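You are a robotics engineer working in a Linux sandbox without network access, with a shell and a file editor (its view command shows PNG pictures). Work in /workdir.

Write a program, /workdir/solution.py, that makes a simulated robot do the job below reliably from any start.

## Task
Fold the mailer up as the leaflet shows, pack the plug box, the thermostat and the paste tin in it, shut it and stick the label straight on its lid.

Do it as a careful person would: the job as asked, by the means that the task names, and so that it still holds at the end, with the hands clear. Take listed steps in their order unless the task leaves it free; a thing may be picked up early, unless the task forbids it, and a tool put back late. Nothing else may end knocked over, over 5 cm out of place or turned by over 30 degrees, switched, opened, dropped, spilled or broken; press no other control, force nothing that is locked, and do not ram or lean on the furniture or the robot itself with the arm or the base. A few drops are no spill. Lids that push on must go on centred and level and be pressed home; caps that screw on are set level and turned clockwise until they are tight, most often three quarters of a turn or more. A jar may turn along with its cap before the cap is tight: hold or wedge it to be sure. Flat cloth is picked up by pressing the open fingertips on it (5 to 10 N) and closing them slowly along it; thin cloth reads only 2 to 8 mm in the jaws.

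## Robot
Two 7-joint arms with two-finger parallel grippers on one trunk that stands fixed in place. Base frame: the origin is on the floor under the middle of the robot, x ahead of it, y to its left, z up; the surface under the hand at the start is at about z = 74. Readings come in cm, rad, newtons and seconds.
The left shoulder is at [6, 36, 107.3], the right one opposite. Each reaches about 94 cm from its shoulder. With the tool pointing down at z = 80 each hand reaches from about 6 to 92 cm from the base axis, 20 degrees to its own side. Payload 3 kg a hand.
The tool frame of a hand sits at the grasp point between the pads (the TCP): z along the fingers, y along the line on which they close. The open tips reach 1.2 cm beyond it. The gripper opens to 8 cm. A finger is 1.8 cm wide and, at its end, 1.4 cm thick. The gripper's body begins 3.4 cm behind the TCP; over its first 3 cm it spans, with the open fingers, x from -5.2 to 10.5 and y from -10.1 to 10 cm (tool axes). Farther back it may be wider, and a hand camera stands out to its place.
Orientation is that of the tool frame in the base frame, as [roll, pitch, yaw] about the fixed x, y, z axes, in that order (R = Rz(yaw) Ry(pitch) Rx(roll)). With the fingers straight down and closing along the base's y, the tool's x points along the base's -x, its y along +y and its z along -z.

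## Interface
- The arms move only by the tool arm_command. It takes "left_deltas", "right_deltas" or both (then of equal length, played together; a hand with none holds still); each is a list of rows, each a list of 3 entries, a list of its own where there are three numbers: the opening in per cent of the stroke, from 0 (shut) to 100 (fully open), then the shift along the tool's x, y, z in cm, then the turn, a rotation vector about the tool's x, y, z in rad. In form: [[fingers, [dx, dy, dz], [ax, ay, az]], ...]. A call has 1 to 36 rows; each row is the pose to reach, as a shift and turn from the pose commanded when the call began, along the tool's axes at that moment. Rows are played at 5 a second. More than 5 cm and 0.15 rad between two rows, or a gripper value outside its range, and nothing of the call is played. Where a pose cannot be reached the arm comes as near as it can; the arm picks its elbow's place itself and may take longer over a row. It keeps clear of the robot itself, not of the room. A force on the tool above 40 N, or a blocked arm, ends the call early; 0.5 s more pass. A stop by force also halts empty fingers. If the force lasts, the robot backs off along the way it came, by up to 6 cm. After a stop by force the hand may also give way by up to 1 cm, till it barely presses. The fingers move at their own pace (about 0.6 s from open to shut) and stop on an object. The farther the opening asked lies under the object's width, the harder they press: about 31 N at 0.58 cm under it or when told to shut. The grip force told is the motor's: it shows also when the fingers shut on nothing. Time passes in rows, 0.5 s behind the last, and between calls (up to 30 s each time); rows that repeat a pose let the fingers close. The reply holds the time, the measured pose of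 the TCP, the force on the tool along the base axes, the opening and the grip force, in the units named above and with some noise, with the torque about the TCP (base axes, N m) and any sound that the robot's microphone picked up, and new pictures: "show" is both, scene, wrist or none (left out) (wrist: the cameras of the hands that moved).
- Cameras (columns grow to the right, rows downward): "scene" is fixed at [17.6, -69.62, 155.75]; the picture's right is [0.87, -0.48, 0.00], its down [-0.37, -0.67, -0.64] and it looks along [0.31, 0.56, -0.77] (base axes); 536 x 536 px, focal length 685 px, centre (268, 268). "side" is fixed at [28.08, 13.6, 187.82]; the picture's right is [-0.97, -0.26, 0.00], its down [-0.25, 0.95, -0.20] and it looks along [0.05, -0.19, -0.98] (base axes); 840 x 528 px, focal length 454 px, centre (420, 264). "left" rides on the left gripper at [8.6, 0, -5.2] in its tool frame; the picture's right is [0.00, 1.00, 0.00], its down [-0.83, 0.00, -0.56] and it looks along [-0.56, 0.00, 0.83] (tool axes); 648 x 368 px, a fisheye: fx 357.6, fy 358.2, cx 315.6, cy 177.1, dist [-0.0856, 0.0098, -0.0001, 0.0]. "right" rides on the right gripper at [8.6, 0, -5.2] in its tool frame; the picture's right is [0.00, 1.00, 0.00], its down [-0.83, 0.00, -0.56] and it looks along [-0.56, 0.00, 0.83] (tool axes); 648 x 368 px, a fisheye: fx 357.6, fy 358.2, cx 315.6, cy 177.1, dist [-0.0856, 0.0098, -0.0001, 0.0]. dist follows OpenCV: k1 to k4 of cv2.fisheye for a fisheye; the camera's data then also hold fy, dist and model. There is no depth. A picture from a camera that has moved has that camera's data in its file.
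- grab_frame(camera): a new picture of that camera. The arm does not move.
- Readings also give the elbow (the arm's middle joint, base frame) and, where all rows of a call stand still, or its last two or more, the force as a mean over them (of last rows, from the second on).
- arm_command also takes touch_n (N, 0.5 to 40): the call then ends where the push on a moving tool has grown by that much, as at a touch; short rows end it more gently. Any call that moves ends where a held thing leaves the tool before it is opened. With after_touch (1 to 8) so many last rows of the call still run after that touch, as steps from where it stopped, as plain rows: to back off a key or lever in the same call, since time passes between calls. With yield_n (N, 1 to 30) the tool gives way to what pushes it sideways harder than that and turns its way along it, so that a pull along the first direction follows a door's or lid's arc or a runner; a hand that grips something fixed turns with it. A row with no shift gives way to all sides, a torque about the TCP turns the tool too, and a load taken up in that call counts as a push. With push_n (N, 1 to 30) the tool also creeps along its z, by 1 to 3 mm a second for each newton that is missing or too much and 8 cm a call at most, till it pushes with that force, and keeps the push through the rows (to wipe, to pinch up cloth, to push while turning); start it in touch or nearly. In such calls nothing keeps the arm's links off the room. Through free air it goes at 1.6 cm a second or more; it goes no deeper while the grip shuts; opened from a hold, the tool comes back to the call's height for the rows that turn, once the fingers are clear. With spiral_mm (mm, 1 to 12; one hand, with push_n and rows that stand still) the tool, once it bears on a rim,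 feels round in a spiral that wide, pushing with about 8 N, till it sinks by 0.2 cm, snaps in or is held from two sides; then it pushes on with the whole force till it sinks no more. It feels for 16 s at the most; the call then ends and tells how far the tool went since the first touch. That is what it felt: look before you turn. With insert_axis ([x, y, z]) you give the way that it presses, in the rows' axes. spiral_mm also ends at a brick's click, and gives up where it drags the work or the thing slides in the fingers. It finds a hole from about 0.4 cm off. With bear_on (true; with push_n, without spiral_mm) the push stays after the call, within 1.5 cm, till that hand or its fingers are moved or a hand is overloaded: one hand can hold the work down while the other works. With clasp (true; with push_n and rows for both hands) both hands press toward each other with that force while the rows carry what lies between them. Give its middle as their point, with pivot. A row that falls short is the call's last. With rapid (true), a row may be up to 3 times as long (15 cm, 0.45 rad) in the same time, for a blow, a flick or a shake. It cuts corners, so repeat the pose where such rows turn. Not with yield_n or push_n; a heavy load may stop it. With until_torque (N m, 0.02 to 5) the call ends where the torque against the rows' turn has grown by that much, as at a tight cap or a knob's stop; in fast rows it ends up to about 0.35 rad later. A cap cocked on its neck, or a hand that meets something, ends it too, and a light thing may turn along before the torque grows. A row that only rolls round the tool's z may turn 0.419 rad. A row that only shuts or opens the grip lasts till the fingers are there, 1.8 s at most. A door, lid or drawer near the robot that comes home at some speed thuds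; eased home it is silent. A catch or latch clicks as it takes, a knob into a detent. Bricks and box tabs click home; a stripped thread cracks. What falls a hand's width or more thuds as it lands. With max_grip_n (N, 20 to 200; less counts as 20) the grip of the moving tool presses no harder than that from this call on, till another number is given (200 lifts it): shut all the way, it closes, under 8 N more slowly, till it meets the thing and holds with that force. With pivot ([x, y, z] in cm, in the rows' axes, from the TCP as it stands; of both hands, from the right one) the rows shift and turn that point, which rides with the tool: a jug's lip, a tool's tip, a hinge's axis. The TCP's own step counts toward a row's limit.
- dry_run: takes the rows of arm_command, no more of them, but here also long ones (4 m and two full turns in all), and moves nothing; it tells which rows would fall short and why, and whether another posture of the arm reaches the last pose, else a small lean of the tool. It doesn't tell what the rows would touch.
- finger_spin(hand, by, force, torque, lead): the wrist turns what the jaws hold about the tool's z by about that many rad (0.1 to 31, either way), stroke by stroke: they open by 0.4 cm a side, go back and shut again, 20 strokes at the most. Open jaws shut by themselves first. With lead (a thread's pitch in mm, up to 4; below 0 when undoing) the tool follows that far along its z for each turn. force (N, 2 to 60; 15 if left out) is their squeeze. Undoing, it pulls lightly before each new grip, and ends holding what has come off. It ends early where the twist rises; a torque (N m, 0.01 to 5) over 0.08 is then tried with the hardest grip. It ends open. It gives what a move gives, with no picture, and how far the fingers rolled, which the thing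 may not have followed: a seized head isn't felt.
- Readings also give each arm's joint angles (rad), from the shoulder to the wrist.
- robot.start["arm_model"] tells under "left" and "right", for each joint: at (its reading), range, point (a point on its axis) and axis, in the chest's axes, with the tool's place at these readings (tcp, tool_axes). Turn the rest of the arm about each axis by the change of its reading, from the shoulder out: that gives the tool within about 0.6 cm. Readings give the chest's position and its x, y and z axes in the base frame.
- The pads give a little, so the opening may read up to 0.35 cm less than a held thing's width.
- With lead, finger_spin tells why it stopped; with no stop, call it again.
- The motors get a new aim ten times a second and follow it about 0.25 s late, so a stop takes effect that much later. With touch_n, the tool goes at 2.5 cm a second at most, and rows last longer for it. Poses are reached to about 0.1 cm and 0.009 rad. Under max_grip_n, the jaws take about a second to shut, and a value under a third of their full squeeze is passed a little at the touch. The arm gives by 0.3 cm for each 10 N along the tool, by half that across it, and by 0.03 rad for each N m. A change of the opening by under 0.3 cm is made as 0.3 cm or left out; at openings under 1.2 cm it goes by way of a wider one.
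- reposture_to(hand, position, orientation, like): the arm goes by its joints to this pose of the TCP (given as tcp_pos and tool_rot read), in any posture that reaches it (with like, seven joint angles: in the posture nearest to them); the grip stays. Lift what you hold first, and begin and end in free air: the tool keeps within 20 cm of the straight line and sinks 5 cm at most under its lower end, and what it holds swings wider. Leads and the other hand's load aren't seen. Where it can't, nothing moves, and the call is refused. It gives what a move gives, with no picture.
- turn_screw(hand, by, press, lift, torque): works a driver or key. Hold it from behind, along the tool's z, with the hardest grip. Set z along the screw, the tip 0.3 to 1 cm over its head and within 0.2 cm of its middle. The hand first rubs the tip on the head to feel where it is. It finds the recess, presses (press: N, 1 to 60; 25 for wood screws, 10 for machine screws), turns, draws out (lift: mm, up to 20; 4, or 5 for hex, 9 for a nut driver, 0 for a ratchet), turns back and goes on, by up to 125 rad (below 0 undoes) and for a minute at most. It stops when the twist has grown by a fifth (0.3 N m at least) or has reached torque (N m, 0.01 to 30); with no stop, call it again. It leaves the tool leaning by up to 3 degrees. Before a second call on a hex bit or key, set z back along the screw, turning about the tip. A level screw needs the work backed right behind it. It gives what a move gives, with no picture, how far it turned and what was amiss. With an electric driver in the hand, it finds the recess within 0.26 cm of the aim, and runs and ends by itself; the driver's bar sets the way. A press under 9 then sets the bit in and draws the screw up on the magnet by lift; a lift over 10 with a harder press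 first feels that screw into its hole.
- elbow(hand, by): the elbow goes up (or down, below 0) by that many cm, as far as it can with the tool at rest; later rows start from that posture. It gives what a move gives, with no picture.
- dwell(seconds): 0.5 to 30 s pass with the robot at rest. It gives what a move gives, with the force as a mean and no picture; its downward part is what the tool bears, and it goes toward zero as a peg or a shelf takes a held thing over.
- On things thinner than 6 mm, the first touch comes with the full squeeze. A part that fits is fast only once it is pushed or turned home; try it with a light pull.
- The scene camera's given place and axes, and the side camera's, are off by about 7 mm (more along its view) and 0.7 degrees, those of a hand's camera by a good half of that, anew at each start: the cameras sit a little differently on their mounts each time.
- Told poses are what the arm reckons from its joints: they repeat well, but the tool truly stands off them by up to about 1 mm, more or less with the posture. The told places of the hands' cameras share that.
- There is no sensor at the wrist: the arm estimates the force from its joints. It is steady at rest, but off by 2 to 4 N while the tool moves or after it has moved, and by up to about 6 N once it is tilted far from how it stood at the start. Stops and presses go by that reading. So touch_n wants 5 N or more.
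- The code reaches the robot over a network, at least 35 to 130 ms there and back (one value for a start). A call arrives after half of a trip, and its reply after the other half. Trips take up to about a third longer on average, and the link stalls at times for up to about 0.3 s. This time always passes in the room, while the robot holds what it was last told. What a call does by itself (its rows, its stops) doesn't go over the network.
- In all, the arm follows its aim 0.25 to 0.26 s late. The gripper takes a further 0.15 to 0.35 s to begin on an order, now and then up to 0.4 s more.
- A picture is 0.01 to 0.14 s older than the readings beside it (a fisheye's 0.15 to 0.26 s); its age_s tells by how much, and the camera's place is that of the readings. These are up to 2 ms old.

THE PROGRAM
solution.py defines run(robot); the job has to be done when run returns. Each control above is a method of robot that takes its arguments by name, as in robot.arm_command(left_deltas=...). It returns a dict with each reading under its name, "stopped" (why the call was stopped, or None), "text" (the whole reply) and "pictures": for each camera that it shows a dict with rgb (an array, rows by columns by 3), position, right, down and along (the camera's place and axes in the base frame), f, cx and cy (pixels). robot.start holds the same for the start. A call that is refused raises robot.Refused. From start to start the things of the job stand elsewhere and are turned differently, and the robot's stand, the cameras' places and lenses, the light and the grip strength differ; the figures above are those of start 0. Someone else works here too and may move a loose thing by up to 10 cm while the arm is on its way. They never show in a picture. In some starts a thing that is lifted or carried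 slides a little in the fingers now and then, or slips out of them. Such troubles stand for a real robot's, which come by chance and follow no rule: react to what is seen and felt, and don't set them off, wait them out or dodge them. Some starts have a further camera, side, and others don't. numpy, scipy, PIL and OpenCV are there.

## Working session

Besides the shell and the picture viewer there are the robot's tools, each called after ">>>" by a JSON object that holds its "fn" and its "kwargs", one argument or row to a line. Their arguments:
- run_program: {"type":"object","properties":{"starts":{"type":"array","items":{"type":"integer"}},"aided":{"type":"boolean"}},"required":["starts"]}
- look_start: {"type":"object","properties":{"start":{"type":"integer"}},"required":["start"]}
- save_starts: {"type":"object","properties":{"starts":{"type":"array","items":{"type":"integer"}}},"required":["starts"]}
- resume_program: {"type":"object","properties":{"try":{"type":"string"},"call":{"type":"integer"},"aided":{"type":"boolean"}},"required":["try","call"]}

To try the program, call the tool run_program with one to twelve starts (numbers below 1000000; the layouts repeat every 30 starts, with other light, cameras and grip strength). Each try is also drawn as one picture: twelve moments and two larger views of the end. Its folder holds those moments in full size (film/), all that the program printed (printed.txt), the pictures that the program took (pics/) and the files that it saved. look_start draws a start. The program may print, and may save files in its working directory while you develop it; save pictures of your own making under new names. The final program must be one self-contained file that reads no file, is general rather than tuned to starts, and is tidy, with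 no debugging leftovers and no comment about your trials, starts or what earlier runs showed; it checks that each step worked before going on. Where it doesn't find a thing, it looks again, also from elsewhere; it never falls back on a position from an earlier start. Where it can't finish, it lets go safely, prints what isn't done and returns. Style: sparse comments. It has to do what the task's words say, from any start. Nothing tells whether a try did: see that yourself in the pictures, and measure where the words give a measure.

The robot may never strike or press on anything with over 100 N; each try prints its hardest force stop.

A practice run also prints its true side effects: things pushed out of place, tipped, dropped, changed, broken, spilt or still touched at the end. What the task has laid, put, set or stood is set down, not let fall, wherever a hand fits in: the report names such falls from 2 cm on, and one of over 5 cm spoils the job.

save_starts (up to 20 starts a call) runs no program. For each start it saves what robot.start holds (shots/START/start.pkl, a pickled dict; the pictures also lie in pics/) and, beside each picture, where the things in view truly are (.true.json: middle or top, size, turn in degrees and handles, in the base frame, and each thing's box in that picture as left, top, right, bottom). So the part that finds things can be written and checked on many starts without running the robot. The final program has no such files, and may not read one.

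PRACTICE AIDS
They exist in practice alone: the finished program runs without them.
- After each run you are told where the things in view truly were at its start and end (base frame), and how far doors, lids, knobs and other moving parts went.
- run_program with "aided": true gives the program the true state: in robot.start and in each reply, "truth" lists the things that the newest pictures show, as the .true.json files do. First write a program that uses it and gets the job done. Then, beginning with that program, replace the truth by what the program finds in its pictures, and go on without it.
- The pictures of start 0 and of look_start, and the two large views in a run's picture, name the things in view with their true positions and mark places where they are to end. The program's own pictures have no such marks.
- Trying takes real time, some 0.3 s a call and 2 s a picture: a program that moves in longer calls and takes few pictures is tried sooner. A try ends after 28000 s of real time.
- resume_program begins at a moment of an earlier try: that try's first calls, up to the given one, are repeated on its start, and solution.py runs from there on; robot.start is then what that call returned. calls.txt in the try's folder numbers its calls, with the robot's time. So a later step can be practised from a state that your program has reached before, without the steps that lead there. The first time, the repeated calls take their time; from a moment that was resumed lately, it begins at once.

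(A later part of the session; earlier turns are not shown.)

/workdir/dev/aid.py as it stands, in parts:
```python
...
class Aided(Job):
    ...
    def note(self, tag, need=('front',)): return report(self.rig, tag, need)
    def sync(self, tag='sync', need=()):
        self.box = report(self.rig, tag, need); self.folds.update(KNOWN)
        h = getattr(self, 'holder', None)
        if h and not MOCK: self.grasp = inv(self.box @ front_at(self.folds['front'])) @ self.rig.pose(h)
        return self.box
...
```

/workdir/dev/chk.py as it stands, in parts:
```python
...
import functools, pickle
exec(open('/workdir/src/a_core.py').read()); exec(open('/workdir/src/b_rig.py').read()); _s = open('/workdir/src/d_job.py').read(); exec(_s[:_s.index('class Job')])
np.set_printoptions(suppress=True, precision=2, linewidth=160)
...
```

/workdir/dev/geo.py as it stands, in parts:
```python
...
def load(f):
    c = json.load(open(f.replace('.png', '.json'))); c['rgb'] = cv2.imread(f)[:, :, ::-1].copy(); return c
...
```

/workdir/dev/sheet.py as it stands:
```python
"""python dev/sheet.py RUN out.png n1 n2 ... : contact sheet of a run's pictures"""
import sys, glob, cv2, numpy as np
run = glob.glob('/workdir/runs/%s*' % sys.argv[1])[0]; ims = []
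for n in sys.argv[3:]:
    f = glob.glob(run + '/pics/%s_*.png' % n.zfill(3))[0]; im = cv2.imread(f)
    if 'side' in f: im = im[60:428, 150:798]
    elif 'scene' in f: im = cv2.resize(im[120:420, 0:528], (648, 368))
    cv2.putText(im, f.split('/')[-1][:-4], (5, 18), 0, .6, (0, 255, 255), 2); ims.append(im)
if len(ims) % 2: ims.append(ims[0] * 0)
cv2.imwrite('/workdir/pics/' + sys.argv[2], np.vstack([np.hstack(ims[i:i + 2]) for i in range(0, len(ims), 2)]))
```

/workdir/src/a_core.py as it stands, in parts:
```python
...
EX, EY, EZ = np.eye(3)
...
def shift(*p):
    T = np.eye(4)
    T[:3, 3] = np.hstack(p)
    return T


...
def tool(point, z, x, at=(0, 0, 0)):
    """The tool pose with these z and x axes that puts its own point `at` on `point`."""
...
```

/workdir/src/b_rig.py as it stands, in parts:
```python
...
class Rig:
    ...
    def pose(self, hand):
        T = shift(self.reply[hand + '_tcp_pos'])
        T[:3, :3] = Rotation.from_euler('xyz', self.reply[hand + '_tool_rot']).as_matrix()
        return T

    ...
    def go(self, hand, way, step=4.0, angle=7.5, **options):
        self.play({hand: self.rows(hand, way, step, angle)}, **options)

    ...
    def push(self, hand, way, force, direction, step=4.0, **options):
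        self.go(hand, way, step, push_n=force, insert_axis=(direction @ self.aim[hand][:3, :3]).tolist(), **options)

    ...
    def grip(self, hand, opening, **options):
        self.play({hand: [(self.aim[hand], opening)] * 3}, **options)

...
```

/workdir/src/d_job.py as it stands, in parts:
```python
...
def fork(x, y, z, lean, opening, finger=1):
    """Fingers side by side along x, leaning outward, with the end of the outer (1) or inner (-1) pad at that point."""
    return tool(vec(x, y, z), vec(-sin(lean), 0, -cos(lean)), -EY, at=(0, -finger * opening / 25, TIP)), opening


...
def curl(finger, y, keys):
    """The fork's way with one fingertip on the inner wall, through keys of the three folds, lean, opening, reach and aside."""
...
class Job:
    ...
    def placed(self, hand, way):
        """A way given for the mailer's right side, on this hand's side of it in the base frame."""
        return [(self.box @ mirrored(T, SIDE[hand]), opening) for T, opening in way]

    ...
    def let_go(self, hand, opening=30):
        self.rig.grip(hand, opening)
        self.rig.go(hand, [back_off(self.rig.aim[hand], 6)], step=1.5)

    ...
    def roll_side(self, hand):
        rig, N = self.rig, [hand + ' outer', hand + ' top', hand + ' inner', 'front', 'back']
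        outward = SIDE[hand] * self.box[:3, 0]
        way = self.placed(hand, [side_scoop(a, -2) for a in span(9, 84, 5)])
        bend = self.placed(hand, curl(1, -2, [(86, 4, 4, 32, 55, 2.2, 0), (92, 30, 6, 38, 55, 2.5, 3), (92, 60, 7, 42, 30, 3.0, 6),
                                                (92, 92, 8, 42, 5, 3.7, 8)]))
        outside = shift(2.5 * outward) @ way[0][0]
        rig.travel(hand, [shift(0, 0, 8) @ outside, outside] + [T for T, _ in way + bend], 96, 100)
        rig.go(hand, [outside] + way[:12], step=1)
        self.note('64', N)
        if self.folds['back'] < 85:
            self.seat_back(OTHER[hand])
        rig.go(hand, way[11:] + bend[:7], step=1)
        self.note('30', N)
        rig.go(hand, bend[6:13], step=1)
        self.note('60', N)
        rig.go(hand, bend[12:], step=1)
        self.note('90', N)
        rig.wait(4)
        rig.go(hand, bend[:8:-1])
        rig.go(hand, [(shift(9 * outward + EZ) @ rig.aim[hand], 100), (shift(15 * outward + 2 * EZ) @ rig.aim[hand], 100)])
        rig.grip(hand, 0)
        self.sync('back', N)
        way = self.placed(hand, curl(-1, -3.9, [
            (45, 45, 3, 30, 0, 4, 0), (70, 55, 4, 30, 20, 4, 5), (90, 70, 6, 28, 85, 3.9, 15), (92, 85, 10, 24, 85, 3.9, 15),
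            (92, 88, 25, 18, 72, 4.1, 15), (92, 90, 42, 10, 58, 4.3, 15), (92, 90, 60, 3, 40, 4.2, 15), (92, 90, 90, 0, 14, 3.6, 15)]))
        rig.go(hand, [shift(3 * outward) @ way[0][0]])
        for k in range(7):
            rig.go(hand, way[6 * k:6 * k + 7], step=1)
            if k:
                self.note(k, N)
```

View /workdir/pics/a.png

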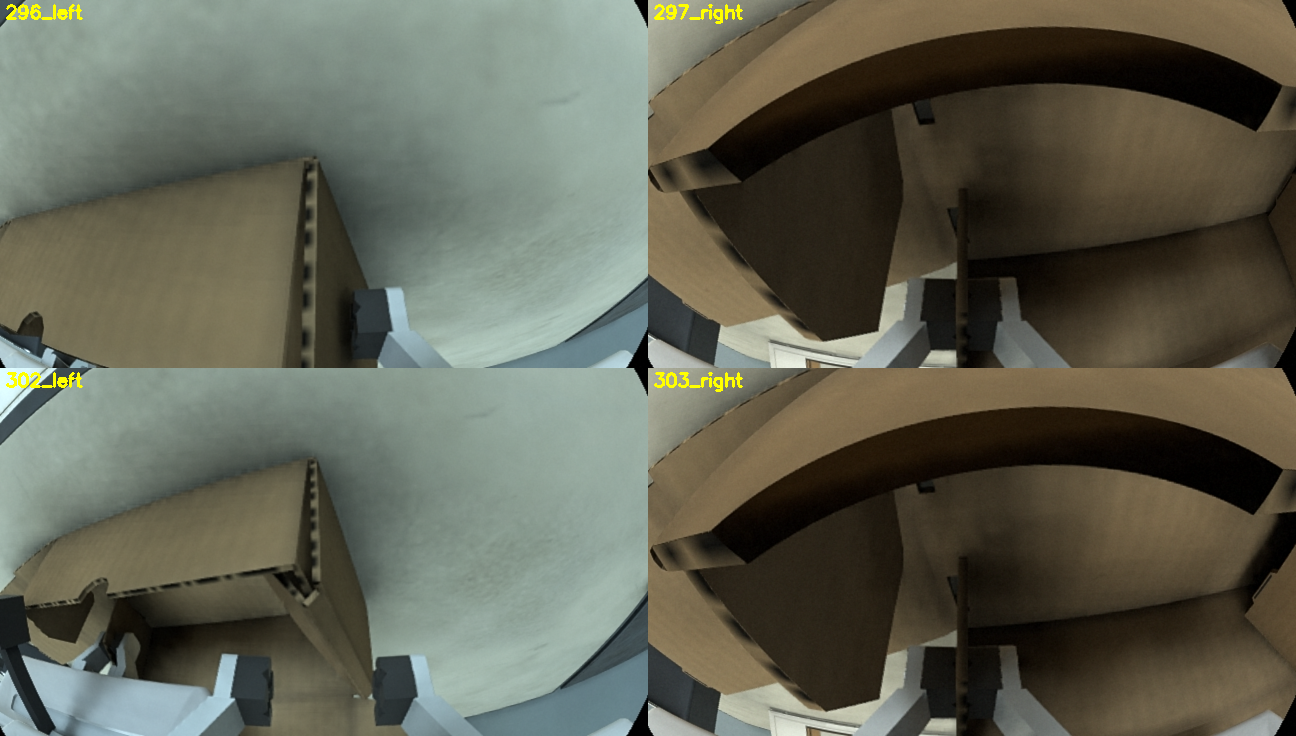

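```bash
cd /workdir && cat > dev/h6.py <<'E'

def run(robot):
    J = Aided(robot); rig = J.rig; N = ['left outer', 'left top', 'left inner', 'front']
    J.sync('resume', N); rig.opening['right'] = 0
    rig.grip('left', 26); J.note('open', N)
    rig.push('left', [rig.aim['left']] * 12, 12, -EZ); J.note('12N', N)
    rig.push('left', [rig.aim['left']] * 12, 25, -EZ); J.note('25N', N)
    rig.push('left', [(rig.aim['left'], 0)] * 1 + [rig.aim['left']] * 12, 25, -EZ); J.note('shut', N)
    print(rig.reply['text'][:300])
    J.let_go('left', 40); J.sync('done', N)
E
./mk h6
```

```text
(no output)
```

>>> {"fn": "resume_program", "kwargs": {
  "try": "057_start15",
  "call": 250,
  "aided": true
}}

```text
start 15: the program ran to its end; ended at 465 s after 27 calls; force stops 0; side effects: order box lid is still touched; order box right back ear is still touched; picture: runs/058_start15/film.png
truly, at the start (base frame, cm): mailer middle [54.0, -5.3, 74.1], turned -83.0 degrees; plug box middle [47.8, 32.7, 74.9], turned -22.0 degrees; mailer inside top [54.4, -5.3, 74.3], turned -83.0 degrees; thermostat middle [82.0, 23.6, 76.2], turned 160.0 degrees; paste tin middle [58.5, 25.8, 75.2], turned 167.0 degrees; label middle [64.7, -35.7, 81.5], turned -121.0 degrees; label feeder middle [66.9, -37.0, 77.7], turned -121.0 degrees; mailer left inner wall middle [51.6, 14.3, 74.1], turned to 0.0 degrees (shut 90.0, open 0.0); mailer right inner wall middle [56.4, -24.9, 74.1], turned to 0.0 degrees (shut 90.0, open 0.0); mailer right wall top middle [56.0, -21.4, 74.1], turned to 0.0 degrees (shut 90.0, open 0.0); mailer right outer wall middle [55.5, -17.8, 74.1], turned to 0.0 degrees (shut 90.0, open 0.0); mailer right back ear middle [64.6, -15.9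, 74.1], turned to 0.0 degrees (shut 90.0, open 0.0); mailer left wall top middle [52.1, 10.8, 74.1], turned to 0.0 degrees (shut 90.0, open 0.0); mailer left outer wall middle [52.5, 7.2, 74.1], turned to 0.0 degrees (shut 90.0, open 0.0); mailer right front ear middle [46.2, -18.1, 74.1], turned to -0.0 degrees (shut 90.0, open 0.0); mailer right lid wing middle [73.9, -13.6, 74.1], turned to 0.0 degrees (shut 90.0, open 0.0)
truly, at the end (base frame, cm): mailer middle [50.6, 7.5, 74.1], turned -89.0 degrees; plug box middle [46.0, 54.0, 74.9], turned 0.0 degrees; mailer inside top [51.0, 7.5, 74.3], turned -89.0 degrees; thermostat middle [66.0, 54.0, 76.2], turned 160.0 degrees; paste tin middle [57.0, 54.0, 75.2], turned 167.0 degrees; label middle [64.7, -35.7, 81.5], turned -121.0 degrees; mailer right back ear middle [54.1, -1.0, 77.2], turned to 98.9 degrees (shut 90.0, open 0.0); mailer left wall top middle [50.4, 16.6, 80.9], turned to 56.5 degrees (shut 90.0, open 0.0); mailer left front ear middle [46.5, 16.5, 77.6], turned to 89.4 degrees (shut 90.0, open 0.0); mailer right outer wall middle [50.8, -4.9, 75.2], turned to 18.4 degrees (shut 90.0, open 0.0); mailer right front ear middle [46.9, -1.9, 77.6], turned to 82.6 degrees (shut 90.0, open 0.0); mailer left inner wall middle [50.4, 15.0, 78.1], turned to 99.8 degrees (shut 90.0, open 0.0); mailer left outer wall middle [50.4, 16.9, 77.4], turned to 89.2 degrees (shut 90.0, open 0.0); mailer right wall top middle [50.9, -8.3, 76.3], turned to 1.1 degrees (shut 90.0, open 0.0); mailer back wall middle [56.6, 7.6, 77.4], turned to 91.4 degrees (shut 90.0, open 0.0); mailer right lid wing middle [56.8, -3.0, 86.7], turned to 0.3 degrees (shut 90.0, open 0.0)
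truly, parts that move: mailer left inner wall turns from 90 (shut) to 0 (open) degrees: 0 at the start, 0 to 124.7 on the way, 99.8 at the end; mailer right inner wall turns from 90 (shut) to 0 (open) degrees: 0 at the start, 0 to 1.3 on the way, 1.2 at the end; mailer right wall top turns from 90 (shut) to 0 (open) degrees: 0 at the start, 0 to 1.3 on the way, 1.1 at the end; mailer right outer wall turns from 90 (shut) to 0 (open) degrees: 0 at the start, 0 to 25.1 on the way, 18.4 at the end; mailer right back ear turns from 90 (shut) to 0 (open) degrees: 0 at the start, 0 to 99.2 on the way, 98.9 at the end; mailer left wall top turns from 90 (shut) to 0 (open) degrees: 0 at the start, 0 to 68.8 on the way, 56.5 at the end; mailer left outer wall turns from 90 (shut) to 0 (open) degrees: 0 at the start, 0 to 90.4 on the way, 89.2 at the end; mailer right front ear turns from 90 (shut) to 0 (open) degrees: -0 at the start, -0 to 82.8 on the way, 82.6 at the end
resume: box [50.5  7.5] -88.3 z-0.05 t0 |back=91 LFE=90 LBE=90 LO=90 LT=48 LI=125 RFE=83 RBE=99 RO=18 | l [-8.91 -3.23  4.24] F[4 1 3] w1.74 | r [8.34 1.83 4.5 ] F[-4 -4 26] w0.28
open: box [50.5  7.5] -88.9 z-0.05 t0 |front=82 LO=90 LT=49 LI=121 | l [-8.81 -3.39  4.25] F[ 3  0 -1] w2.15 | r [8.32 1.91 4.49] F[-4 -3 26] w0.28
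12N: box [50.5  7.5] -88.9 z-0.05 t0 |front=82 LO=90 LT=54 LI=117 | l [-8.81 -3.35  4.18] F[ 4 -1 12] w2.08 | r [8.33 1.92 4.49] F[-5 -2 25] w0.28
25N: box [50.5  7.5] -88.9 z-0.05 t0 |LO=90 LT=65 LI=108 | l [-8.93 -3.3   4.04] F[ 2 -2 22] w2.11 | r [8.33 1.92 4.49] F[-5 -2 25] w0.28
shut: box [50.5  7.5] -88.9 z-0.05 t0 |LO=90 LT=69 LI=111 | l [-9.04 -3.2   4.  ] F[ 0 -1 24] w1.42 | r [8.34 1.93 4.48] F[-5 -2 25] w0.28
clock: 460.5
left_tcp_pos: [47.12, 16.47, 78.0]
left_tool_rot: [-3.137, 0.258, 2.894]
left_wrist_force: [-0.8, 0.3, 23.5]
left_mean force: [-0.9, 0.35, 24.48]
left_torque: [0.15, 0.51, 0.38]
left_grip_width: 1.42
left_grasp_force: 27.9
left_joint angles: [0.593, 0.422, 0.04, 2.564, 0.885, -0.138, -0
done: box [50.6  7.5] -88.9 z-0.05 t0 |LO=89 LT=57 LI=101 | l [-9.37 -4.9   8.91] F[-1  1 -1] w3.16 | r [8.34 1.83 4.46] F[-4 -3 26] w0.28
```

```bash
cd /workdir && python - <<'E'
s=open('src/d_job.py').read()
i=s.index("        bend = self.placed(hand, curl(1"); j=s.index("        outside = shift(2.5 * outward)")
s=s[:i]+"""        bend = self.placed(hand, curl(1, -1.6, [(86, 4, 4, 38, 55, 1.2, 0), (92, 25, 6, 42, 72, 1.25, 3), (92, 50, 7, 44, 75, 1.35, 6),
                                                (92, 72, 8, 44, 30, 1.5, 8), (92, 102, 10, 44, 5, 1.7, 8)]))
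"""+s[j:]
s=s.replace("""        rig.go(hand, bend[12:], step=1)
        self.note('90', N)
""","""        rig.go(hand, bend[12:19], step=1)
        self.note('72', N)
        rig.go(hand, bend[18:], step=1)
        self.note('100', N)
""").replace("rig.go(hand, bend[:8:-1])","rig.go(hand, bend[:15:-1] + [(shift(2 * EZ) @ bend[16][0], 5)])")
s=s.replace("""        rig.go(hand, [(shift(9 * outward + EZ) @ rig.aim[hand], 100), (shift(15 * outward + 2 * EZ) @ rig.aim[hand], 100)])
        rig.grip(hand, 0)
""","""        self.note('released', N)
        rig.go(hand, [(shift(5 * outward + 4 * EZ) @ rig.aim[hand], 0), (shift(14 * outward + 4 * EZ) @ rig.aim[hand], 0)])
""")
s=s.replace("""            (45, 45, 3, 30, 0, 4, 0), (70, 55, 4, 30, 20, 4, 5), (90, 70, 6, 28, 85, 3.9, 15), (92, 85, 10, 24, 85, 3.9, 15),""",
"""            (45, 50, 3, 30, 0, 3.4, 0), (70, 60, 4, 30, 20, 3.4, 5), (90, 75, 6, 28, 85, 3.5, 15), (92, 85, 10, 24, 85, 3.8, 15),""")
s=s.replace("(92, 90, 90, 0, 14, 3.6, 15)","(92, 90, 90, 0, 22, 3.6, 15)")
s+="""        rig.push(hand, [rig.aim[hand]] * 12, 20, -EZ)
        self.note('pressed', N)
        rig.push(hand, [(rig.aim[hand], 0)] + [rig.aim[hand]] * 8, 20, -EZ)
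        self.note('shut', N)
"""
open('src/d_job.py','w').write(s)
E
FOLDS='{"front":90,"left front ear":80,"right front ear":82,"left back ear":80,"right back ear":82,"left outer":17,"right outer":25}' ./mk h4 15 -90.6 52.3 6.9
```

```text
  mock: call 13 ['roll_side', 'seat_back'] r:front -0.1 r:right front ear 0.4
  mock: call 14 ['roll_side', 'seat_back'] r:front -0.1 r:right front ear 0.4
  mock: call 15 ['seat_back', 'bear'] r:front -0.1 r:right front ear 0.4
  mock: call 24 ['run', 'roll_side'] hands 1.4
  mock: call 25 ['run', 'roll_side'] hands 0.9
  mock: call 26 ['run', 'roll_side'] hands 0.4 arms 1.5
  mock: call 27 ['run', 'roll_side'] hands 0.6 arms -0.8
  mock: call 28 ['run', 'roll_side'] hands 1.1 l:front 0.4 arms -0.8
  mock: call 29 ['run', 'roll_side'] l:front 0.2 arms 0.4
  mock: call 30 ['run', 'roll_side'] l:front 0.4 arms 0.6
  mock: call 31 ['run', 'roll_side'] l:front 0.4 arms 0.6
  mock: call 32 ['run', 'let_go'] l:front 0.4 arms 0.6
  mock: call 33 ['run', 'let_go'] arms 1.2
mock ok 33 calls 67 s
```

>>> {"fn": "resume_program", "kwargs": {
  "try": "052_start15",
  "call": 177,
  "aided": true
}}

```text
start 15: the program ran to its end; ended at 461 s after 100 calls; force stops 0; side effects: order box lid is still touched; order box right back ear is still touched; picture: runs/059_start15/film.png
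truly, at the start (base frame, cm): mailer middle [54.0, -5.3, 74.1], turned -83.0 degrees; plug box middle [47.8, 32.7, 74.9], turned -22.0 degrees; mailer inside top [54.4, -5.3, 74.3], turned -83.0 degrees; thermostat middle [82.0, 23.6, 76.2], turned 160.0 degrees; paste tin middle [58.5, 25.8, 75.2], turned 167.0 degrees; label middle [64.7, -35.7, 81.5], turned -121.0 degrees; label feeder middle [66.9, -37.0, 77.7], turned -121.0 degrees; mailer left inner wall middle [51.6, 14.3, 74.1], turned to 0.0 degrees (shut 90.0, open 0.0); mailer right inner wall middle [56.4, -24.9, 74.1], turned to 0.0 degrees (shut 90.0, open 0.0); mailer right wall top middle [56.0, -21.4, 74.1], turned to 0.0 degrees (shut 90.0, open 0.0); mailer right outer wall middle [55.5, -17.8, 74.1], turned to 0.0 degrees (shut 90.0, open 0.0); mailer right back ear middle [64.6, -15.9, 74.1], turned to 0.0 degrees (shut 90.0, open 0.0); mailer left wall top middle [52.1, 10.8, 74.1], turned to 0.0 degrees (shut 90.0, open 0.0); mailer left outer wall middle [52.5, 7.2, 74.1], turned to 0.0 degrees (shut 90.0, open 0.0); mailer right front ear middle [46.2, -18.1, 74.1], turned to -0.0 degrees (shut 90.0, open 0.0); mailer right lid wing middle [73.9, -13.6, 74.1], turned to 0.0 degrees (shut 90.0, open 0.0)
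truly, at the end (base frame, cm): mailer middle [50.6, 7.4, 74.1], turned -88.0 degrees; plug box middle [46.0, 54.0, 74.9], turned 0.0 degrees; mailer inside top [51.0, 7.4, 74.3], turned -88.0 degrees; thermostat middle [66.0, 54.0, 76.2], turned 160.0 degrees; paste tin middle [57.0, 54.0, 75.2], turned 167.0 degrees; label middle [64.7, -35.7, 81.5], turned -121.0 degrees; mailer right back ear middle [54.3, -1.0, 77.2], turned to 99.9 degrees (shut 90.0, open 0.0); mailer left wall top middle [50.3, 16.4, 80.8], turned to 61.3 degrees (shut 90.0, open 0.0); mailer right outer wall middle [51.0, -5.1, 75.2], turned to 18.5 degrees (shut 90.0, open 0.0); mailer left front ear middle [46.5, 16.2, 77.6], turned to 89.6 degrees (shut 90.0, open 0.0); mailer right front ear middle [47.1, -2.1, 77.6], turned to 82.6 degrees (shut 90.0, open 0.0); mailer left inner wall middle [50.3, 15.2, 77.9], turned to 102.5 degrees (shut 90.0, open 0.0); mailer left outer wall middle [50.3, 16.7, 77.4], turned to 89.9 degrees (shut 90.0, open 0.0); mailer right wall top middle [51.2, -8.4, 76.3], turned to 1.1 degrees (shut 90.0, open 0.0); mailer back wall middle [56.7, 7.6, 77.4], turned to 91.4 degrees (shut 90.0, open 0.0); mailer right lid wing middle [57.0, -3.0, 86.7], turned to 0.3 degrees (shut 90.0, open 0.0)
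truly, parts that move: mailer left inner wall turns from 90 (shut) to 0 (open) degrees: 0 at the start, 0 to 117 on the way, 102.5 at the end; mailer right inner wall turns from 90 (shut) to 0 (open) degrees: 0 at the start, 0 to 1.3 on the way, 1.2 at the end; mailer right wall top turns from 90 (shut) to 0 (open) degrees: 0 at the start, 0 to 1.3 on the way, 1.1 at the end; mailer right outer wall turns from 90 (shut) to 0 (open) degrees: 0 at the start, 0 to 25.1 on the way, 18.5 at the end; mailer right back ear turns from 90 (shut) to 0 (open) degrees: 0 at the start, 0 to 101 on the way, 99.9 at the end; mailer left wall top turns from 90 (shut) to 0 (open) degrees: 0 at the start, 0 to 68.7 on the way, 61.3 at the end; mailer left outer wall turns from 90 (shut) to 0 (open) degrees: 0 at the start, 0 to 90.7 on the way, 89.9 at the end; mailer right front ear turns from 90 (shut) to 0 (open) degrees: -0 at the start, -0 to 82.8 on the way, 82.6 at the end
14.37] F[ 1 -1 -2] w7.51 | r [8.58 4.08 6.17] F[ 2 -1 11] w0.28
seated: box [51.1  7.3] -91.1 z-0.05 t0 |back=92 LFE=81 RBE=98 | l [-12.59  -1.57  14.38] F[ 1 -1 -3] w7.51 | r [8.42 1.74 4.5 ] F[ 5 -5 28] w0.28
30: box [51.   7.2] -90.6 z0.05 t0 |LFE=91 LBE=90 LW=-8 LO=90 LT=17 LI=13 | l [-7.34 -1.3  11.25] F[-7 -1 -2] w5.68 | r [8.33 1.77 4.5 ] F[ 4 -4 26] w0.28
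60: box [51.   7.2] -90.0 z-0.05 t0 |back=92 LO=90 LT=31 LI=14 | l [-6.86 -1.4  11.15] F[-9  0  0] w6.08 | r [8.33 1.72 4.5 ] F[ 4 -4 26] w0.28
72: box [50.9  7.1] -89.4 z-0.05 t0 |LFE=94 LBE=92 LW=-6 LO=90 LT=41 LI=11 RBE=100 RO=18 | l [-7.49 -1.15 10.1 ] F[-5 -6  9] w2.32 | r [8.28 1.78 4.49] F[ 4 -2 25] w0.28
100: box [50.9  7.1] -89.4 z-0.05 t0 |LFE=99 LBE=100 LW=-3 LO=91 LT=65 LI=12 | l [-7.68 -0.87  8.77] F[-16  -9  24] w0.32 | r [8.3  1.83 4.51] F[ 4  0 25] w0.28
released: box [51.   7.1] -89.4 z-0.05 t0 |back=92 LO=90 LT=68 LI=7 | l [-7.   -1.3  12.19] F[ 2  0 -4] w0.46 | r [8.32 1.76 4.49] F[ 4 -1 26] w0.28
back: box [51.   7.1] -89.4 z-0.05 t0 |front=78 back=92 lid=-4 LI=6 | l [-21.    -0.55  16.17] F[ 3  0 -2] w0.00 | r [8.31 1.76 4.49] F[ 4 -1 26] w0.28
1: box [50.9  7.1] -89.4 z-0.05 t0 |back=92 LFE=97 LBE=90 LO=90 LT=66 LI=18 | l [-8.69 -2.82  7.1 ] F[ 1 -2  2] w6.85 | r [8.29 1.87 4.49] F[ 3  0 24] w0.28
2: box [50.9  7.1] -89.4 z-0.05 t0 |back=91 LO=90 LT=65 LI=37 | l [-8.1  -2.78  6.17] F[ 0 -1  1] w6.83 | r [8.28 1.87 4.47] F[ 4 -2 26] w0.28
3: box [50.9  7.1] -89.4 z-0.05 t0 |front=79 LO=90 LT=60 LI=60 | l [-7.68 -3.04  5.42] F[2 2 2] w5.74 | r [8.27 1.87 4.46] F[ 5 -4 28] w0.28
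4: box [50.9  7.1] -89.4 z-0.05 t0 |front=79 back=91 LFE=94 LO=90 LT=56 LI=82 | l [-7.75 -3.31  4.59] F[-3  0  1] w4.63 | r [8.27 1.87 4.46] F[ 3 -2 28] w0.28
5: box [50.7  7. ] -87.7 z-0.05 t0 |front=80 back=91 LFE=92 LO=90 LT=52 LI=104 | l [-8.29 -3.14  4.21] F[-4 -1  5] w3.20 | r [8.2  1.81 4.45] F[ 2 -1 26] w0.28
6: box [50.6  7.4] -87.7 z-0.05 t0 |front=82 back=91 LFE=90 LO=90 LT=57 LI=115 | l [-8.8  -3.21  4.14] F[ 9  4 -1] w1.98 | r [8.3  1.79 4.46] F[-4 -3 25] w0.28
pressed: box [50.6  7.4] -87.7 z-0.05 t0 |back=91 LO=90 LT=61 LI=114 | l [-8.93 -3.25  4.11] F[ 6 -2 20] w1.78 | r [8.3  1.79 4.45] F[-3 -3 26] w0.28
shut: box [50.6  7.4] -87.7 z-0.05 t0 |back=91 LO=90 LT=64 LI=116 | l [-9.03 -3.17  4.09] F[ 6 -1 19] w1.42 | r [8.3  1.79 4.45] F[-4 -3 26] w0.28
done: box [50.6  7.4] -87.7 z-0.05 t0 |back=91 LT=61 LI=103 | l [-9.62 -4.7   9.15] F[-1  1 -2] w3.17 | r [8.3  1.79 4.43] F[-3 -4 26] w0.28
```

```bash
cd /workdir && python - <<'E'
import json,glob
seen={}
for f in glob.glob('shots/15/pics/*.true.json'):
    for t in json.load(open(f))['things']: seen.setdefault(t['name'],t)
for n,t in seen.items():
    if 'right' in n or 'mailer' not in n or 'left' in n: 
        if 'left' not in n: continue
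    print({k:v for k,v in t.items() if k not in('box',)})
E
n=$(ls runs/059_start15/pics | grep -E '(left|right).png' | cut -c1-3 | tr '\n' ' '); echo $n; grep -n "" runs/059_start15/printed.txt | cut -c1-14 | tr '\n' ' '
```

```text
{'name': 'mailer', 'centre': [54.0, -5.3, 74.1], 'size': [18.6, 12.3, 0.3], 'yaw': -83.0, 'tilt': 0, 'foot_top_z': [74.0, 74.3]}
{'name': 'mailer inside', 'top': [54.4, -5.3, 74.3], 'size': [14.2, 9.6], 'yaw': -83.0}
{'name': 'mailer left inner wall', 'centre': [51.6, 14.3, 74.1], 'handles': [[51.4, 16.7, 74.1]], 'moves': 'turns', 'axis': [0.99, 0.12, 0.0], 'pivot': [52.0, 11.1, 74.1], 'now': 0.0, 'shut_open': [90.0, 0.0]}
{'name': 'mailer left wall top', 'centre': [52.1, 10.8, 74.1], 'moves': 'turns', 'axis': [0.99, 0.12, 0.0], 'pivot': [52.1, 10.4, 74.1], 'now': 0.0, 'shut_open': [90.0, 0.0]}
{'name': 'mailer left outer wall', 'centre': [52.5, 7.2, 74.1], 'moves': 'turns', 'axis': [0.99, 0.12, 0.0], 'pivot': [52.9, 4.0, 74.1], 'now': 0.0, 'shut_open': [90.0, 0.0]}
232 233 238 239 247 248 252 253 257 258 262 263 268 269 273 274 280 281 285 286 290 291 296 297 308 309 313 314 319 320
1:resume: box  2:up: box [51. 3:free: box [5 4:64: box [51. 5:seated: box  6:30: box [51. 7:60: box [51. 8:72: box [50. 9:100: box [50 10:released: b 11:back: box [ 12:1: box [50. 13:2: box [50. 14:3: box [50. 15:4: box [50. 16:5: box [50. 17:6: box [50. 18:pressed: bo 19:shut: box [ 20:done: box [ 
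```

```bash
cd /workdir && python dev/sheet.py 059 a.png 262 263 268 273 280 319
```

```text
(no output)
```

View /workdir/pics/a.png

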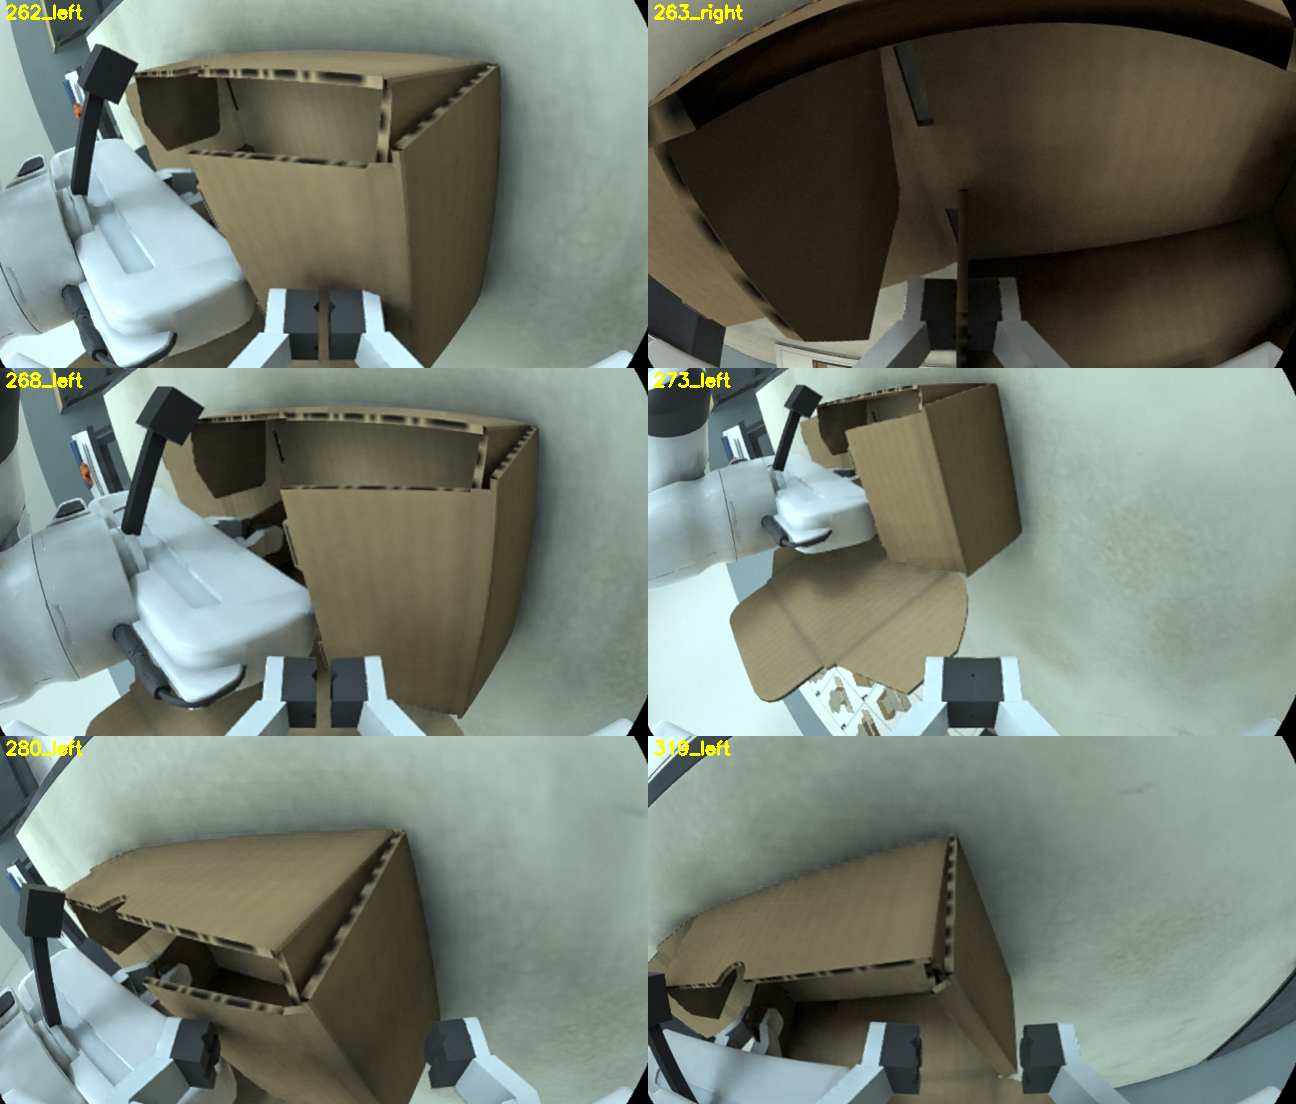

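```bash
cd /workdir && tail -24 runs/059_start15/calls.txt | tr '\n' ';'; cat > dev/h6.py <<'E'

def run(robot):
    J = Aided(robot); rig = J.rig; N = ['left outer', 'left top', 'left inner', 'front', 'back']
    J.sync('resume', N); rig.opening['right'] = 0
    J.let_go('right'); rig.go('right', [shift(0, -10, 6) @ rig.aim['right']]); J.sync('alone', N)
    rig.grip('left', 26)
    rig.push('left', [rig.aim['left']] * 12, 20, -EZ); J.note('20N', N)
    rig.go('left', [shift(0, 0, 0.8) @ rig.aim['left']], step=0.2); J.sync('lifted', N)
    rig.go('left', J.placed('left', [(fork(8.98 - 0.9, -1, 3.2, 0, 22, -1)[0], 22)]), step=0.5, angle=3); J.sync('centred', N)
    rig.push('left', [rig.aim['left']] * 15, 25, -EZ); J.note('25N', N)
    rig.push('left', [(rig.aim['left'], 0)] * 1 + [rig.aim['left']] * 12, 25, -EZ); J.note('shut', N)
    J.let_go('left', 40); J.sync('done', N)
E
./mk h6
```

```text
254 441.9 s grab_frame;255 444.9 s arm_command;256 446.3 s arm_command;257 447.1 s arm_command;258 447.1 s grab_frame;259 449.9 s arm_command;260 450.0 s grab_frame;261 452.6 s arm_command;262 453.6 s arm_command;263 453.6 s grab_frame;264 453.7 s grab_frame;265 453.8 s grab_frame;266 453.9 s grab_frame;267 456.5 s arm_command;268 456.6 s grab_frame;269 456.6 s grab_frame;270 456.7 s grab_frame;271 456.8 s grab_frame;272 459.2 s arm_command;273 460.6 s arm_command;274 460.7 s grab_frame;275 460.8 s grab_frame;276 460.9 s grab_frame;277 460.9 s grab_frame;
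```

>>> {"fn": "resume_program", "kwargs": {
  "try": "059_start15",
  "call": 262,
  "aided": true
}}

```text
start 15: the program ran to its end; ended at 478 s after 22 calls; force stops 0; side effects: order box left side is still touched; order box left inner is still touched; picture: runs/060_start15/film.png
truly, at the start (base frame, cm): mailer middle [54.0, -5.3, 74.1], turned -83.0 degrees; plug box middle [47.8, 32.7, 74.9], turned -22.0 degrees; mailer inside top [54.4, -5.3, 74.3], turned -83.0 degrees; thermostat middle [82.0, 23.6, 76.2], turned 160.0 degrees; paste tin middle [58.5, 25.8, 75.2], turned 167.0 degrees; label middle [64.7, -35.7, 81.5], turned -121.0 degrees; label feeder middle [66.9, -37.0, 77.7], turned -121.0 degrees; mailer left inner wall middle [51.6, 14.3, 74.1], turned to 0.0 degrees (shut 90.0, open 0.0); mailer right inner wall middle [56.4, -24.9, 74.1], turned to 0.0 degrees (shut 90.0, open 0.0); mailer right wall top middle [56.0, -21.4, 74.1], turned to 0.0 degrees (shut 90.0, open 0.0); mailer right outer wall middle [55.5, -17.8, 74.1], turned to 0.0 degrees (shut 90.0, open 0.0); mailer right back ear middle [64.6, -15.9, 74.1], turned to 0.0 degrees (shut 90.0, open 0.0); mailer left wall top middle [52.1, 10.8, 74.1], turned to 0.0 degrees (shut 90.0, open 0.0); mailer left outer wall middle [52.5, 7.2, 74.1], turned to 0.0 degrees (shut 90.0, open 0.0); mailer right front ear middle [46.2, -18.1, 74.1], turned to -0.0 degrees (shut 90.0, open 0.0); mailer right lid wing middle [73.9, -13.6, 74.1], turned to 0.0 degrees (shut 90.0, open 0.0)
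truly, at the end (base frame, cm): mailer middle [51.2, 8.8, 76.7], turned -90.0 degrees; plug box middle [46.0, 54.0, 74.9], turned 0.0 degrees; thermostat middle [66.0, 54.0, 76.2], turned 160.0 degrees; paste tin middle [57.0, 54.0, 75.2], turned 167.0 degrees; label middle [64.7, -35.7, 81.5], turned -121.0 degrees; mailer left front ear middle [48.6, 17.5, 81.8], turned to 89.3 degrees (shut 90.0, open 0.0); mailer left inner wall middle [52.5, 15.8, 81.2], turned to 93.1 degrees (shut 90.0, open 0.0); mailer left outer wall middle [52.2, 18.0, 80.4], turned to 88.6 degrees (shut 90.0, open 0.0); mailer left wall top middle [53.3, 17.6, 83.7], turned to 56.1 degrees (shut 90.0, open 0.0); mailer left back ear middle [56.1, 17.7, 79.4], turned to 89.2 degrees (shut 90.0, open 0.0); mailer front wall middle [45.9, 8.5, 81.8], turned to 82.4 degrees (shut 90.0, open 0.0); mailer right inner wall middle [52.3, -10.4, 78.9], turned to 1.0 degrees (shut 90.0, open 0.0); mailer right wall top middle [51.9, -7.0, 77.9], turned to 0.9 degrees (shut 90.0, open 0.0); mailer back wall middle [58.5, 8.8, 77.6], turned to 80.2 degrees (shut 90.0, open 0.0); mailer right front ear middle [48.6, -0.8, 80.6], turned to 82.3 degrees (shut 90.0, open 0.0); mailer right outer wall middle [51.5, -3.6, 76.9], turned to 20.1 degrees (shut 90.0, open 0.0)
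truly, parts that move: mailer left inner wall turns from 90 (shut) to 0 (open) degrees: 0 at the start, 0 to 117 on the way, 93.1 at the end; mailer right inner wall turns from 90 (shut) to 0 (open) degrees: 0 at the start, 0 to 1.3 on the way, 1 at the end; mailer right wall top turns from 90 (shut) to 0 (open) degrees: 0 at the start, 0 to 1.3 on the way, 0.9 at the end; mailer right outer wall turns from 90 (shut) to 0 (open) degrees: 0 at the start, 0 to 25.1 on the way, 20.1 at the end; mailer right back ear turns from 90 (shut) to 0 (open) degrees: 0 at the start, 0 to 101 on the way, 82 at the end; mailer left wall top turns from 90 (shut) to 0 (open) degrees: 0 at the start, 0 to 76.1 on the way, 56.1 at the end; mailer left outer wall turns from 90 (shut) to 0 (open) degrees: 0 at the start, 0 to 90.7 on the way, 88.6 at the end; mailer right front ear turns from 90 (shut) to 0 (open) degrees: -0 at the start, -0 to 82.8 on the way, 82.3 at the end
resume: box [50.6  7.4] -87.7 z-0.05 t0 |back=91 LFE=90 LBE=90 LO=90 LT=62 LI=114 RFE=83 RBE=100 RO=18 | l [-8.94 -3.25  4.1 ] F[ 6 -2 20] w1.78 | r [8.31 1.79 4.44] F[-3 -3 26] w0.28
alone: box [50.6  7.4] -87.7 z0.15 t1 |front=83 back=83 LO=90 LT=69 LI=107 | l [-9.06 -3.23  4.02] F[ 3 -2 18] w1.76 | r [18.27 -0.29 15.02] F[-2 -1  1] w2.38
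20N: box [50.3  7.5] -90.0 z0.05 t0 |front=83 back=83 LO=89 LT=76 LI=96 | l [-8.81 -3.29  3.96] F[ 0 -2 21] w2.10 | r [18.34  0.78 15.08] F[-2 -2  1] w2.38
lifted: box [50.3  7.5] -90.0 z0.05 t0 |front=83 back=83 LO=89 LT=75 LI=97 | l [-8.82 -3.32  4.  ] F[-1  1  0] w2.09 | r [18.33  0.81 15.06] F[-2 -2  1] w2.38
centred: box [51.6  7.6] -94.6 z0.05 t0 |front=83 back=82 LO=89 LT=66 LI=105 | l [-8.65 -3.05  3.7 ] F[ 0 -2 -1] w1.76 | r [18.42  0.98 15.07] F[-2 -1  0] w2.38
25N: box [51.7  7.6] -94.6 z-0.05 t0 |front=83 back=83 LO=89 LT=76 LI=95 | l [-8.64 -3.09  3.51] F[-1 -8 26] w1.82 | r [18.43  0.83 15.09] F[-2 -2  0] w2.38
shut: box [51.7  7.6] -94.0 z0.05 t0 |front=83 back=83 LO=89 LT=76 LI=96 | l [-8.7  -2.98  3.51] F[-2 -8 25] w1.72 | r [18.44  0.65 15.09] F[-2 -2  0] w2.38
done: box [51.2  8.8] -89.4 z2.55 t19 |front=82 back=80 LO=89 LT=56 LI=93 RO=20 | l [-7.73 -1.89  8.5 ] F[ 1 -1 -2] w3.23 | r [19.67 -0.27 15.06] F[-2 -1  1] w2.38
```

```bash
cd /workdir && cat > dev/h6.py <<'E'

def run(robot):
    J = Aided(robot); rig = J.rig; N = ['left outer', 'left top', 'left inner', 'front', 'back']
    J.sync('resume', N); rig.opening['right'] = 0
    rig.go('left', [(shift(0, 0, 0.9) @ rig.aim['left'], 22)], step=0.3); rig.grip('left', 0, max_grip_n=20); J.note('shut', N)
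    J.let_go('right'); rig.go('right', [shift(0, -10, 6) @ rig.aim['right']]); J.note('alone', N)
    T = rig.pose('left'); U = tool(T[:3, 3], -EZ, -J.box[:3, 1])
    rig.go('left', [U], angle=2); J.sync('upright', N)
    rig.grip('left', 14); J.note('eased', N)
    rig.push('left', [rig.aim['left']] * 15, 15, -EZ); J.note('15N', N)
    rig.push('left', [rig.aim['left']] * 15, 29, -EZ); J.note('29N', N)
    rig.push('left', [(rig.aim['left'], 0)] * 1 + [rig.aim['left']] * 12, 29, -EZ); J.note('shut', N)
    rig.grip('left', 70); J.note('open', N)
    J.let_go('left', 70); J.sync('done', N)
E
./mk h6
```

```text
(no output)
```

>>> {"fn": "resume_program", "kwargs": {
  "try": "059_start15",
  "call": 262,
  "aided": true
}}

```text
start 15: the program ran to its end; ended at 483 s after 29 calls; force stops 0; side effects: order box left inner is still touched; picture: runs/061_start15/film.png
truly, at the start (base frame, cm): mailer middle [54.0, -5.3, 74.1], turned -83.0 degrees; plug box middle [47.8, 32.7, 74.9], turned -22.0 degrees; mailer inside top [54.4, -5.3, 74.3], turned -83.0 degrees; thermostat middle [82.0, 23.6, 76.2], turned 160.0 degrees; paste tin middle [58.5, 25.8, 75.2], turned 167.0 degrees; label middle [64.7, -35.7, 81.5], turned -121.0 degrees; label feeder middle [66.9, -37.0, 77.7], turned -121.0 degrees; mailer left inner wall middle [51.6, 14.3, 74.1], turned to 0.0 degrees (shut 90.0, open 0.0); mailer right inner wall middle [56.4, -24.9, 74.1], turned to 0.0 degrees (shut 90.0, open 0.0); mailer right wall top middle [56.0, -21.4, 74.1], turned to 0.0 degrees (shut 90.0, open 0.0); mailer right outer wall middle [55.5, -17.8, 74.1], turned to 0.0 degrees (shut 90.0, open 0.0); mailer right back ear middle [64.6, -15.9, 74.1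], turned to 0.0 degrees (shut 90.0, open 0.0); mailer left wall top middle [52.1, 10.8, 74.1], turned to 0.0 degrees (shut 90.0, open 0.0); mailer left outer wall middle [52.5, 7.2, 74.1], turned to 0.0 degrees (shut 90.0, open 0.0); mailer right front ear middle [46.2, -18.1, 74.1], turned to -0.0 degrees (shut 90.0, open 0.0); mailer right lid wing middle [73.9, -13.6, 74.1], turned to 0.0 degrees (shut 90.0, open 0.0)
truly, at the end (base frame, cm): mailer middle [50.6, 9.0, 74.1], turned -89.0 degrees; plug box middle [46.0, 54.0, 74.9], turned 0.0 degrees; mailer inside top [51.0, 9.0, 74.3], turned -89.0 degrees; thermostat middle [66.0, 54.0, 76.2], turned 160.0 degrees; paste tin middle [57.0, 54.0, 75.2], turned 167.0 degrees; label middle [64.7, -35.7, 81.5], turned -121.0 degrees; mailer left inner wall middle [50.4, 16.3, 81.1], turned to 67.3 degrees (shut 90.0, open 0.0); mailer left wall top middle [50.4, 19.7, 80.8], turned to 35.5 degrees (shut 90.0, open 0.0); mailer left front ear middle [46.5, 18.0, 77.7], turned to 86.5 degrees (shut 90.0, open 0.0); mailer left outer wall middle [50.4, 19.0, 77.3], turned to 76.5 degrees (shut 90.0, open 0.0); mailer left back ear middle [55.1, 18.3, 78.0], turned to 84.0 degrees (shut 90.0, open 0.0); mailer front wall middle [43.9, 8.8, 77.3], turned to 80.8 degrees (shut 90.0, open 0.0); mailer right inner wall middle [51.0, -10.1, 77.9], turned to 0.9 degrees (shut 90.0, open 0.0); mailer right wall top middle [50.9, -6.8, 76.6], turned to 0.8 degrees (shut 90.0, open 0.0); mailer back wall middle [57.9, 9.1, 77.2], turned to 69.5 degrees (shut 90.0, open 0.0); mailer right lid wing middle [61.5, -1.4, 85.9], turned to -1.3 degrees (shut 90.0, open 0.0)
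truly, parts that move: mailer left inner wall turns from 90 (shut) to 0 (open) degrees: 0 at the start, 0 to 119.9 on the way, 67.3 at the end; mailer right inner wall turns from 90 (shut) to 0 (open) degrees: 0 at the start, 0 to 1 on the way, 0.9 at the end; mailer right wall top turns from 90 (shut) to 0 (open) degrees: 0 at the start, 0 to 1.1 on the way, 0.8 at the end; mailer right outer wall turns from 90 (shut) to 0 (open) degrees: 0 at the start, 0 to 19 on the way, 19 at the end; mailer right back ear turns from 90 (shut) to 0 (open) degrees: 0 at the start, 0 to 100 on the way, 82 at the end; mailer left wall top turns from 90 (shut) to 0 (open) degrees: 0 at the start, 0 to 64.6 on the way, 35.5 at the end; mailer left outer wall turns from 90 (shut) to 0 (open) degrees: 0 at the start, 0 to 90.4 on the way, 76.5 at the end; mailer right front ear turns from 90 (shut) to 0 (open) degrees: -0 at the start, -0 to 82.6 on the way, 82.5 at the end
resume: box [50.6  7.4] -87.7 z-0.05 t0 |back=91 LFE=90 LO=90 LT=61 LI=114 RFE=83 RBE=100 RO=18 | l [-8.94 -3.25  4.1 ] F[ 6 -2 20] w1.78 | r [8.31 1.79 4.44] F[-3 -3 26] w0.28
shut: box [50.7  7.4] -88.3 z-0.05 t0 |back=91 LBE=90 LO=90 LT=63 LI=117 | l [-9.07 -3.34  4.15] F[ 6  4 -1] w1.43 | r [8.29 1.78 4.44] F[-3 -4 27] w0.28
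alone: box [48.2  6.9] -103.9 z0.05 t1 |front=84 back=84 LO=90 LT=61 LI=118 RBE=82 | l [-9.02 -3.4   4.26] F[ 0  1 -1] w0.89 | r [16.53  7.07 15.08] F[-1 -2  1] w2.38
upright: box [50.8  7.7] -88.9 z-0.05 t0 |front=84 back=84 LO=90 LT=62 LI=118 | l [-9.03 -3.41  4.02] F[ 0 -2 14] w0.90 | r [18.53 -0.1  15.08] F[-2 -2  0] w2.38
eased: box [50.8  7.8] -88.3 z0.05 t0 |front=83 back=82 LO=90 LT=58 LI=120 | l [-8.98 -3.36  4.02] F[0 0 1] w1.02 | r [18.62 -0.27 15.07] F[-2 -2  0] w2.38
15N: box [51.1  7.7] -87.7 z-0.05 t0 |front=83 back=82 LO=90 LT=61 LI=119 | l [-9.08 -3.43  3.68] F[-1 -3 17] w0.89 | r [18.51 -0.77 15.08] F[-2 -2  0] w2.38
29N: box [51.1  7.7] -87.7 z-0.05 t0 |front=83 back=83 LO=90 LT=62 LI=118 | l [-9.07 -3.41  3.66] F[-3 -5 29] w0.89 | r [18.51 -0.79 15.1 ] F[-2 -2  0] w2.38
shut: box [51.1  7.7] -87.7 z-0.05 t0 |front=83 back=83 LO=90 LT=65 LI=115 | l [-9.07 -3.39  3.63] F[-2 -4 31] w0.91 | r [18.51 -0.79 15.1 ] F[-2 -2  0] w2.38
open: box [51.1  7.7] -87.7 z-0.05 t0 |front=83 back=81 LO=89 LT=58 LI=94 | l [-9.07 -3.38  3.72] F[-1 -1  4] w5.59 | r [18.54 -0.74 15.07] F[-1 -1  0] w2.38
done: box [50.6  9. ] -88.9 z-0.05 t0 |front=81 back=70 LFE=86 LBE=84 LO=76 LT=36 LI=67 | l [-7.67 -3.27  8.57] F[ 1 -1 -1] w5.59 | r [19.86  0.1  15.07] F[-1 -1  0] w2.38
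```

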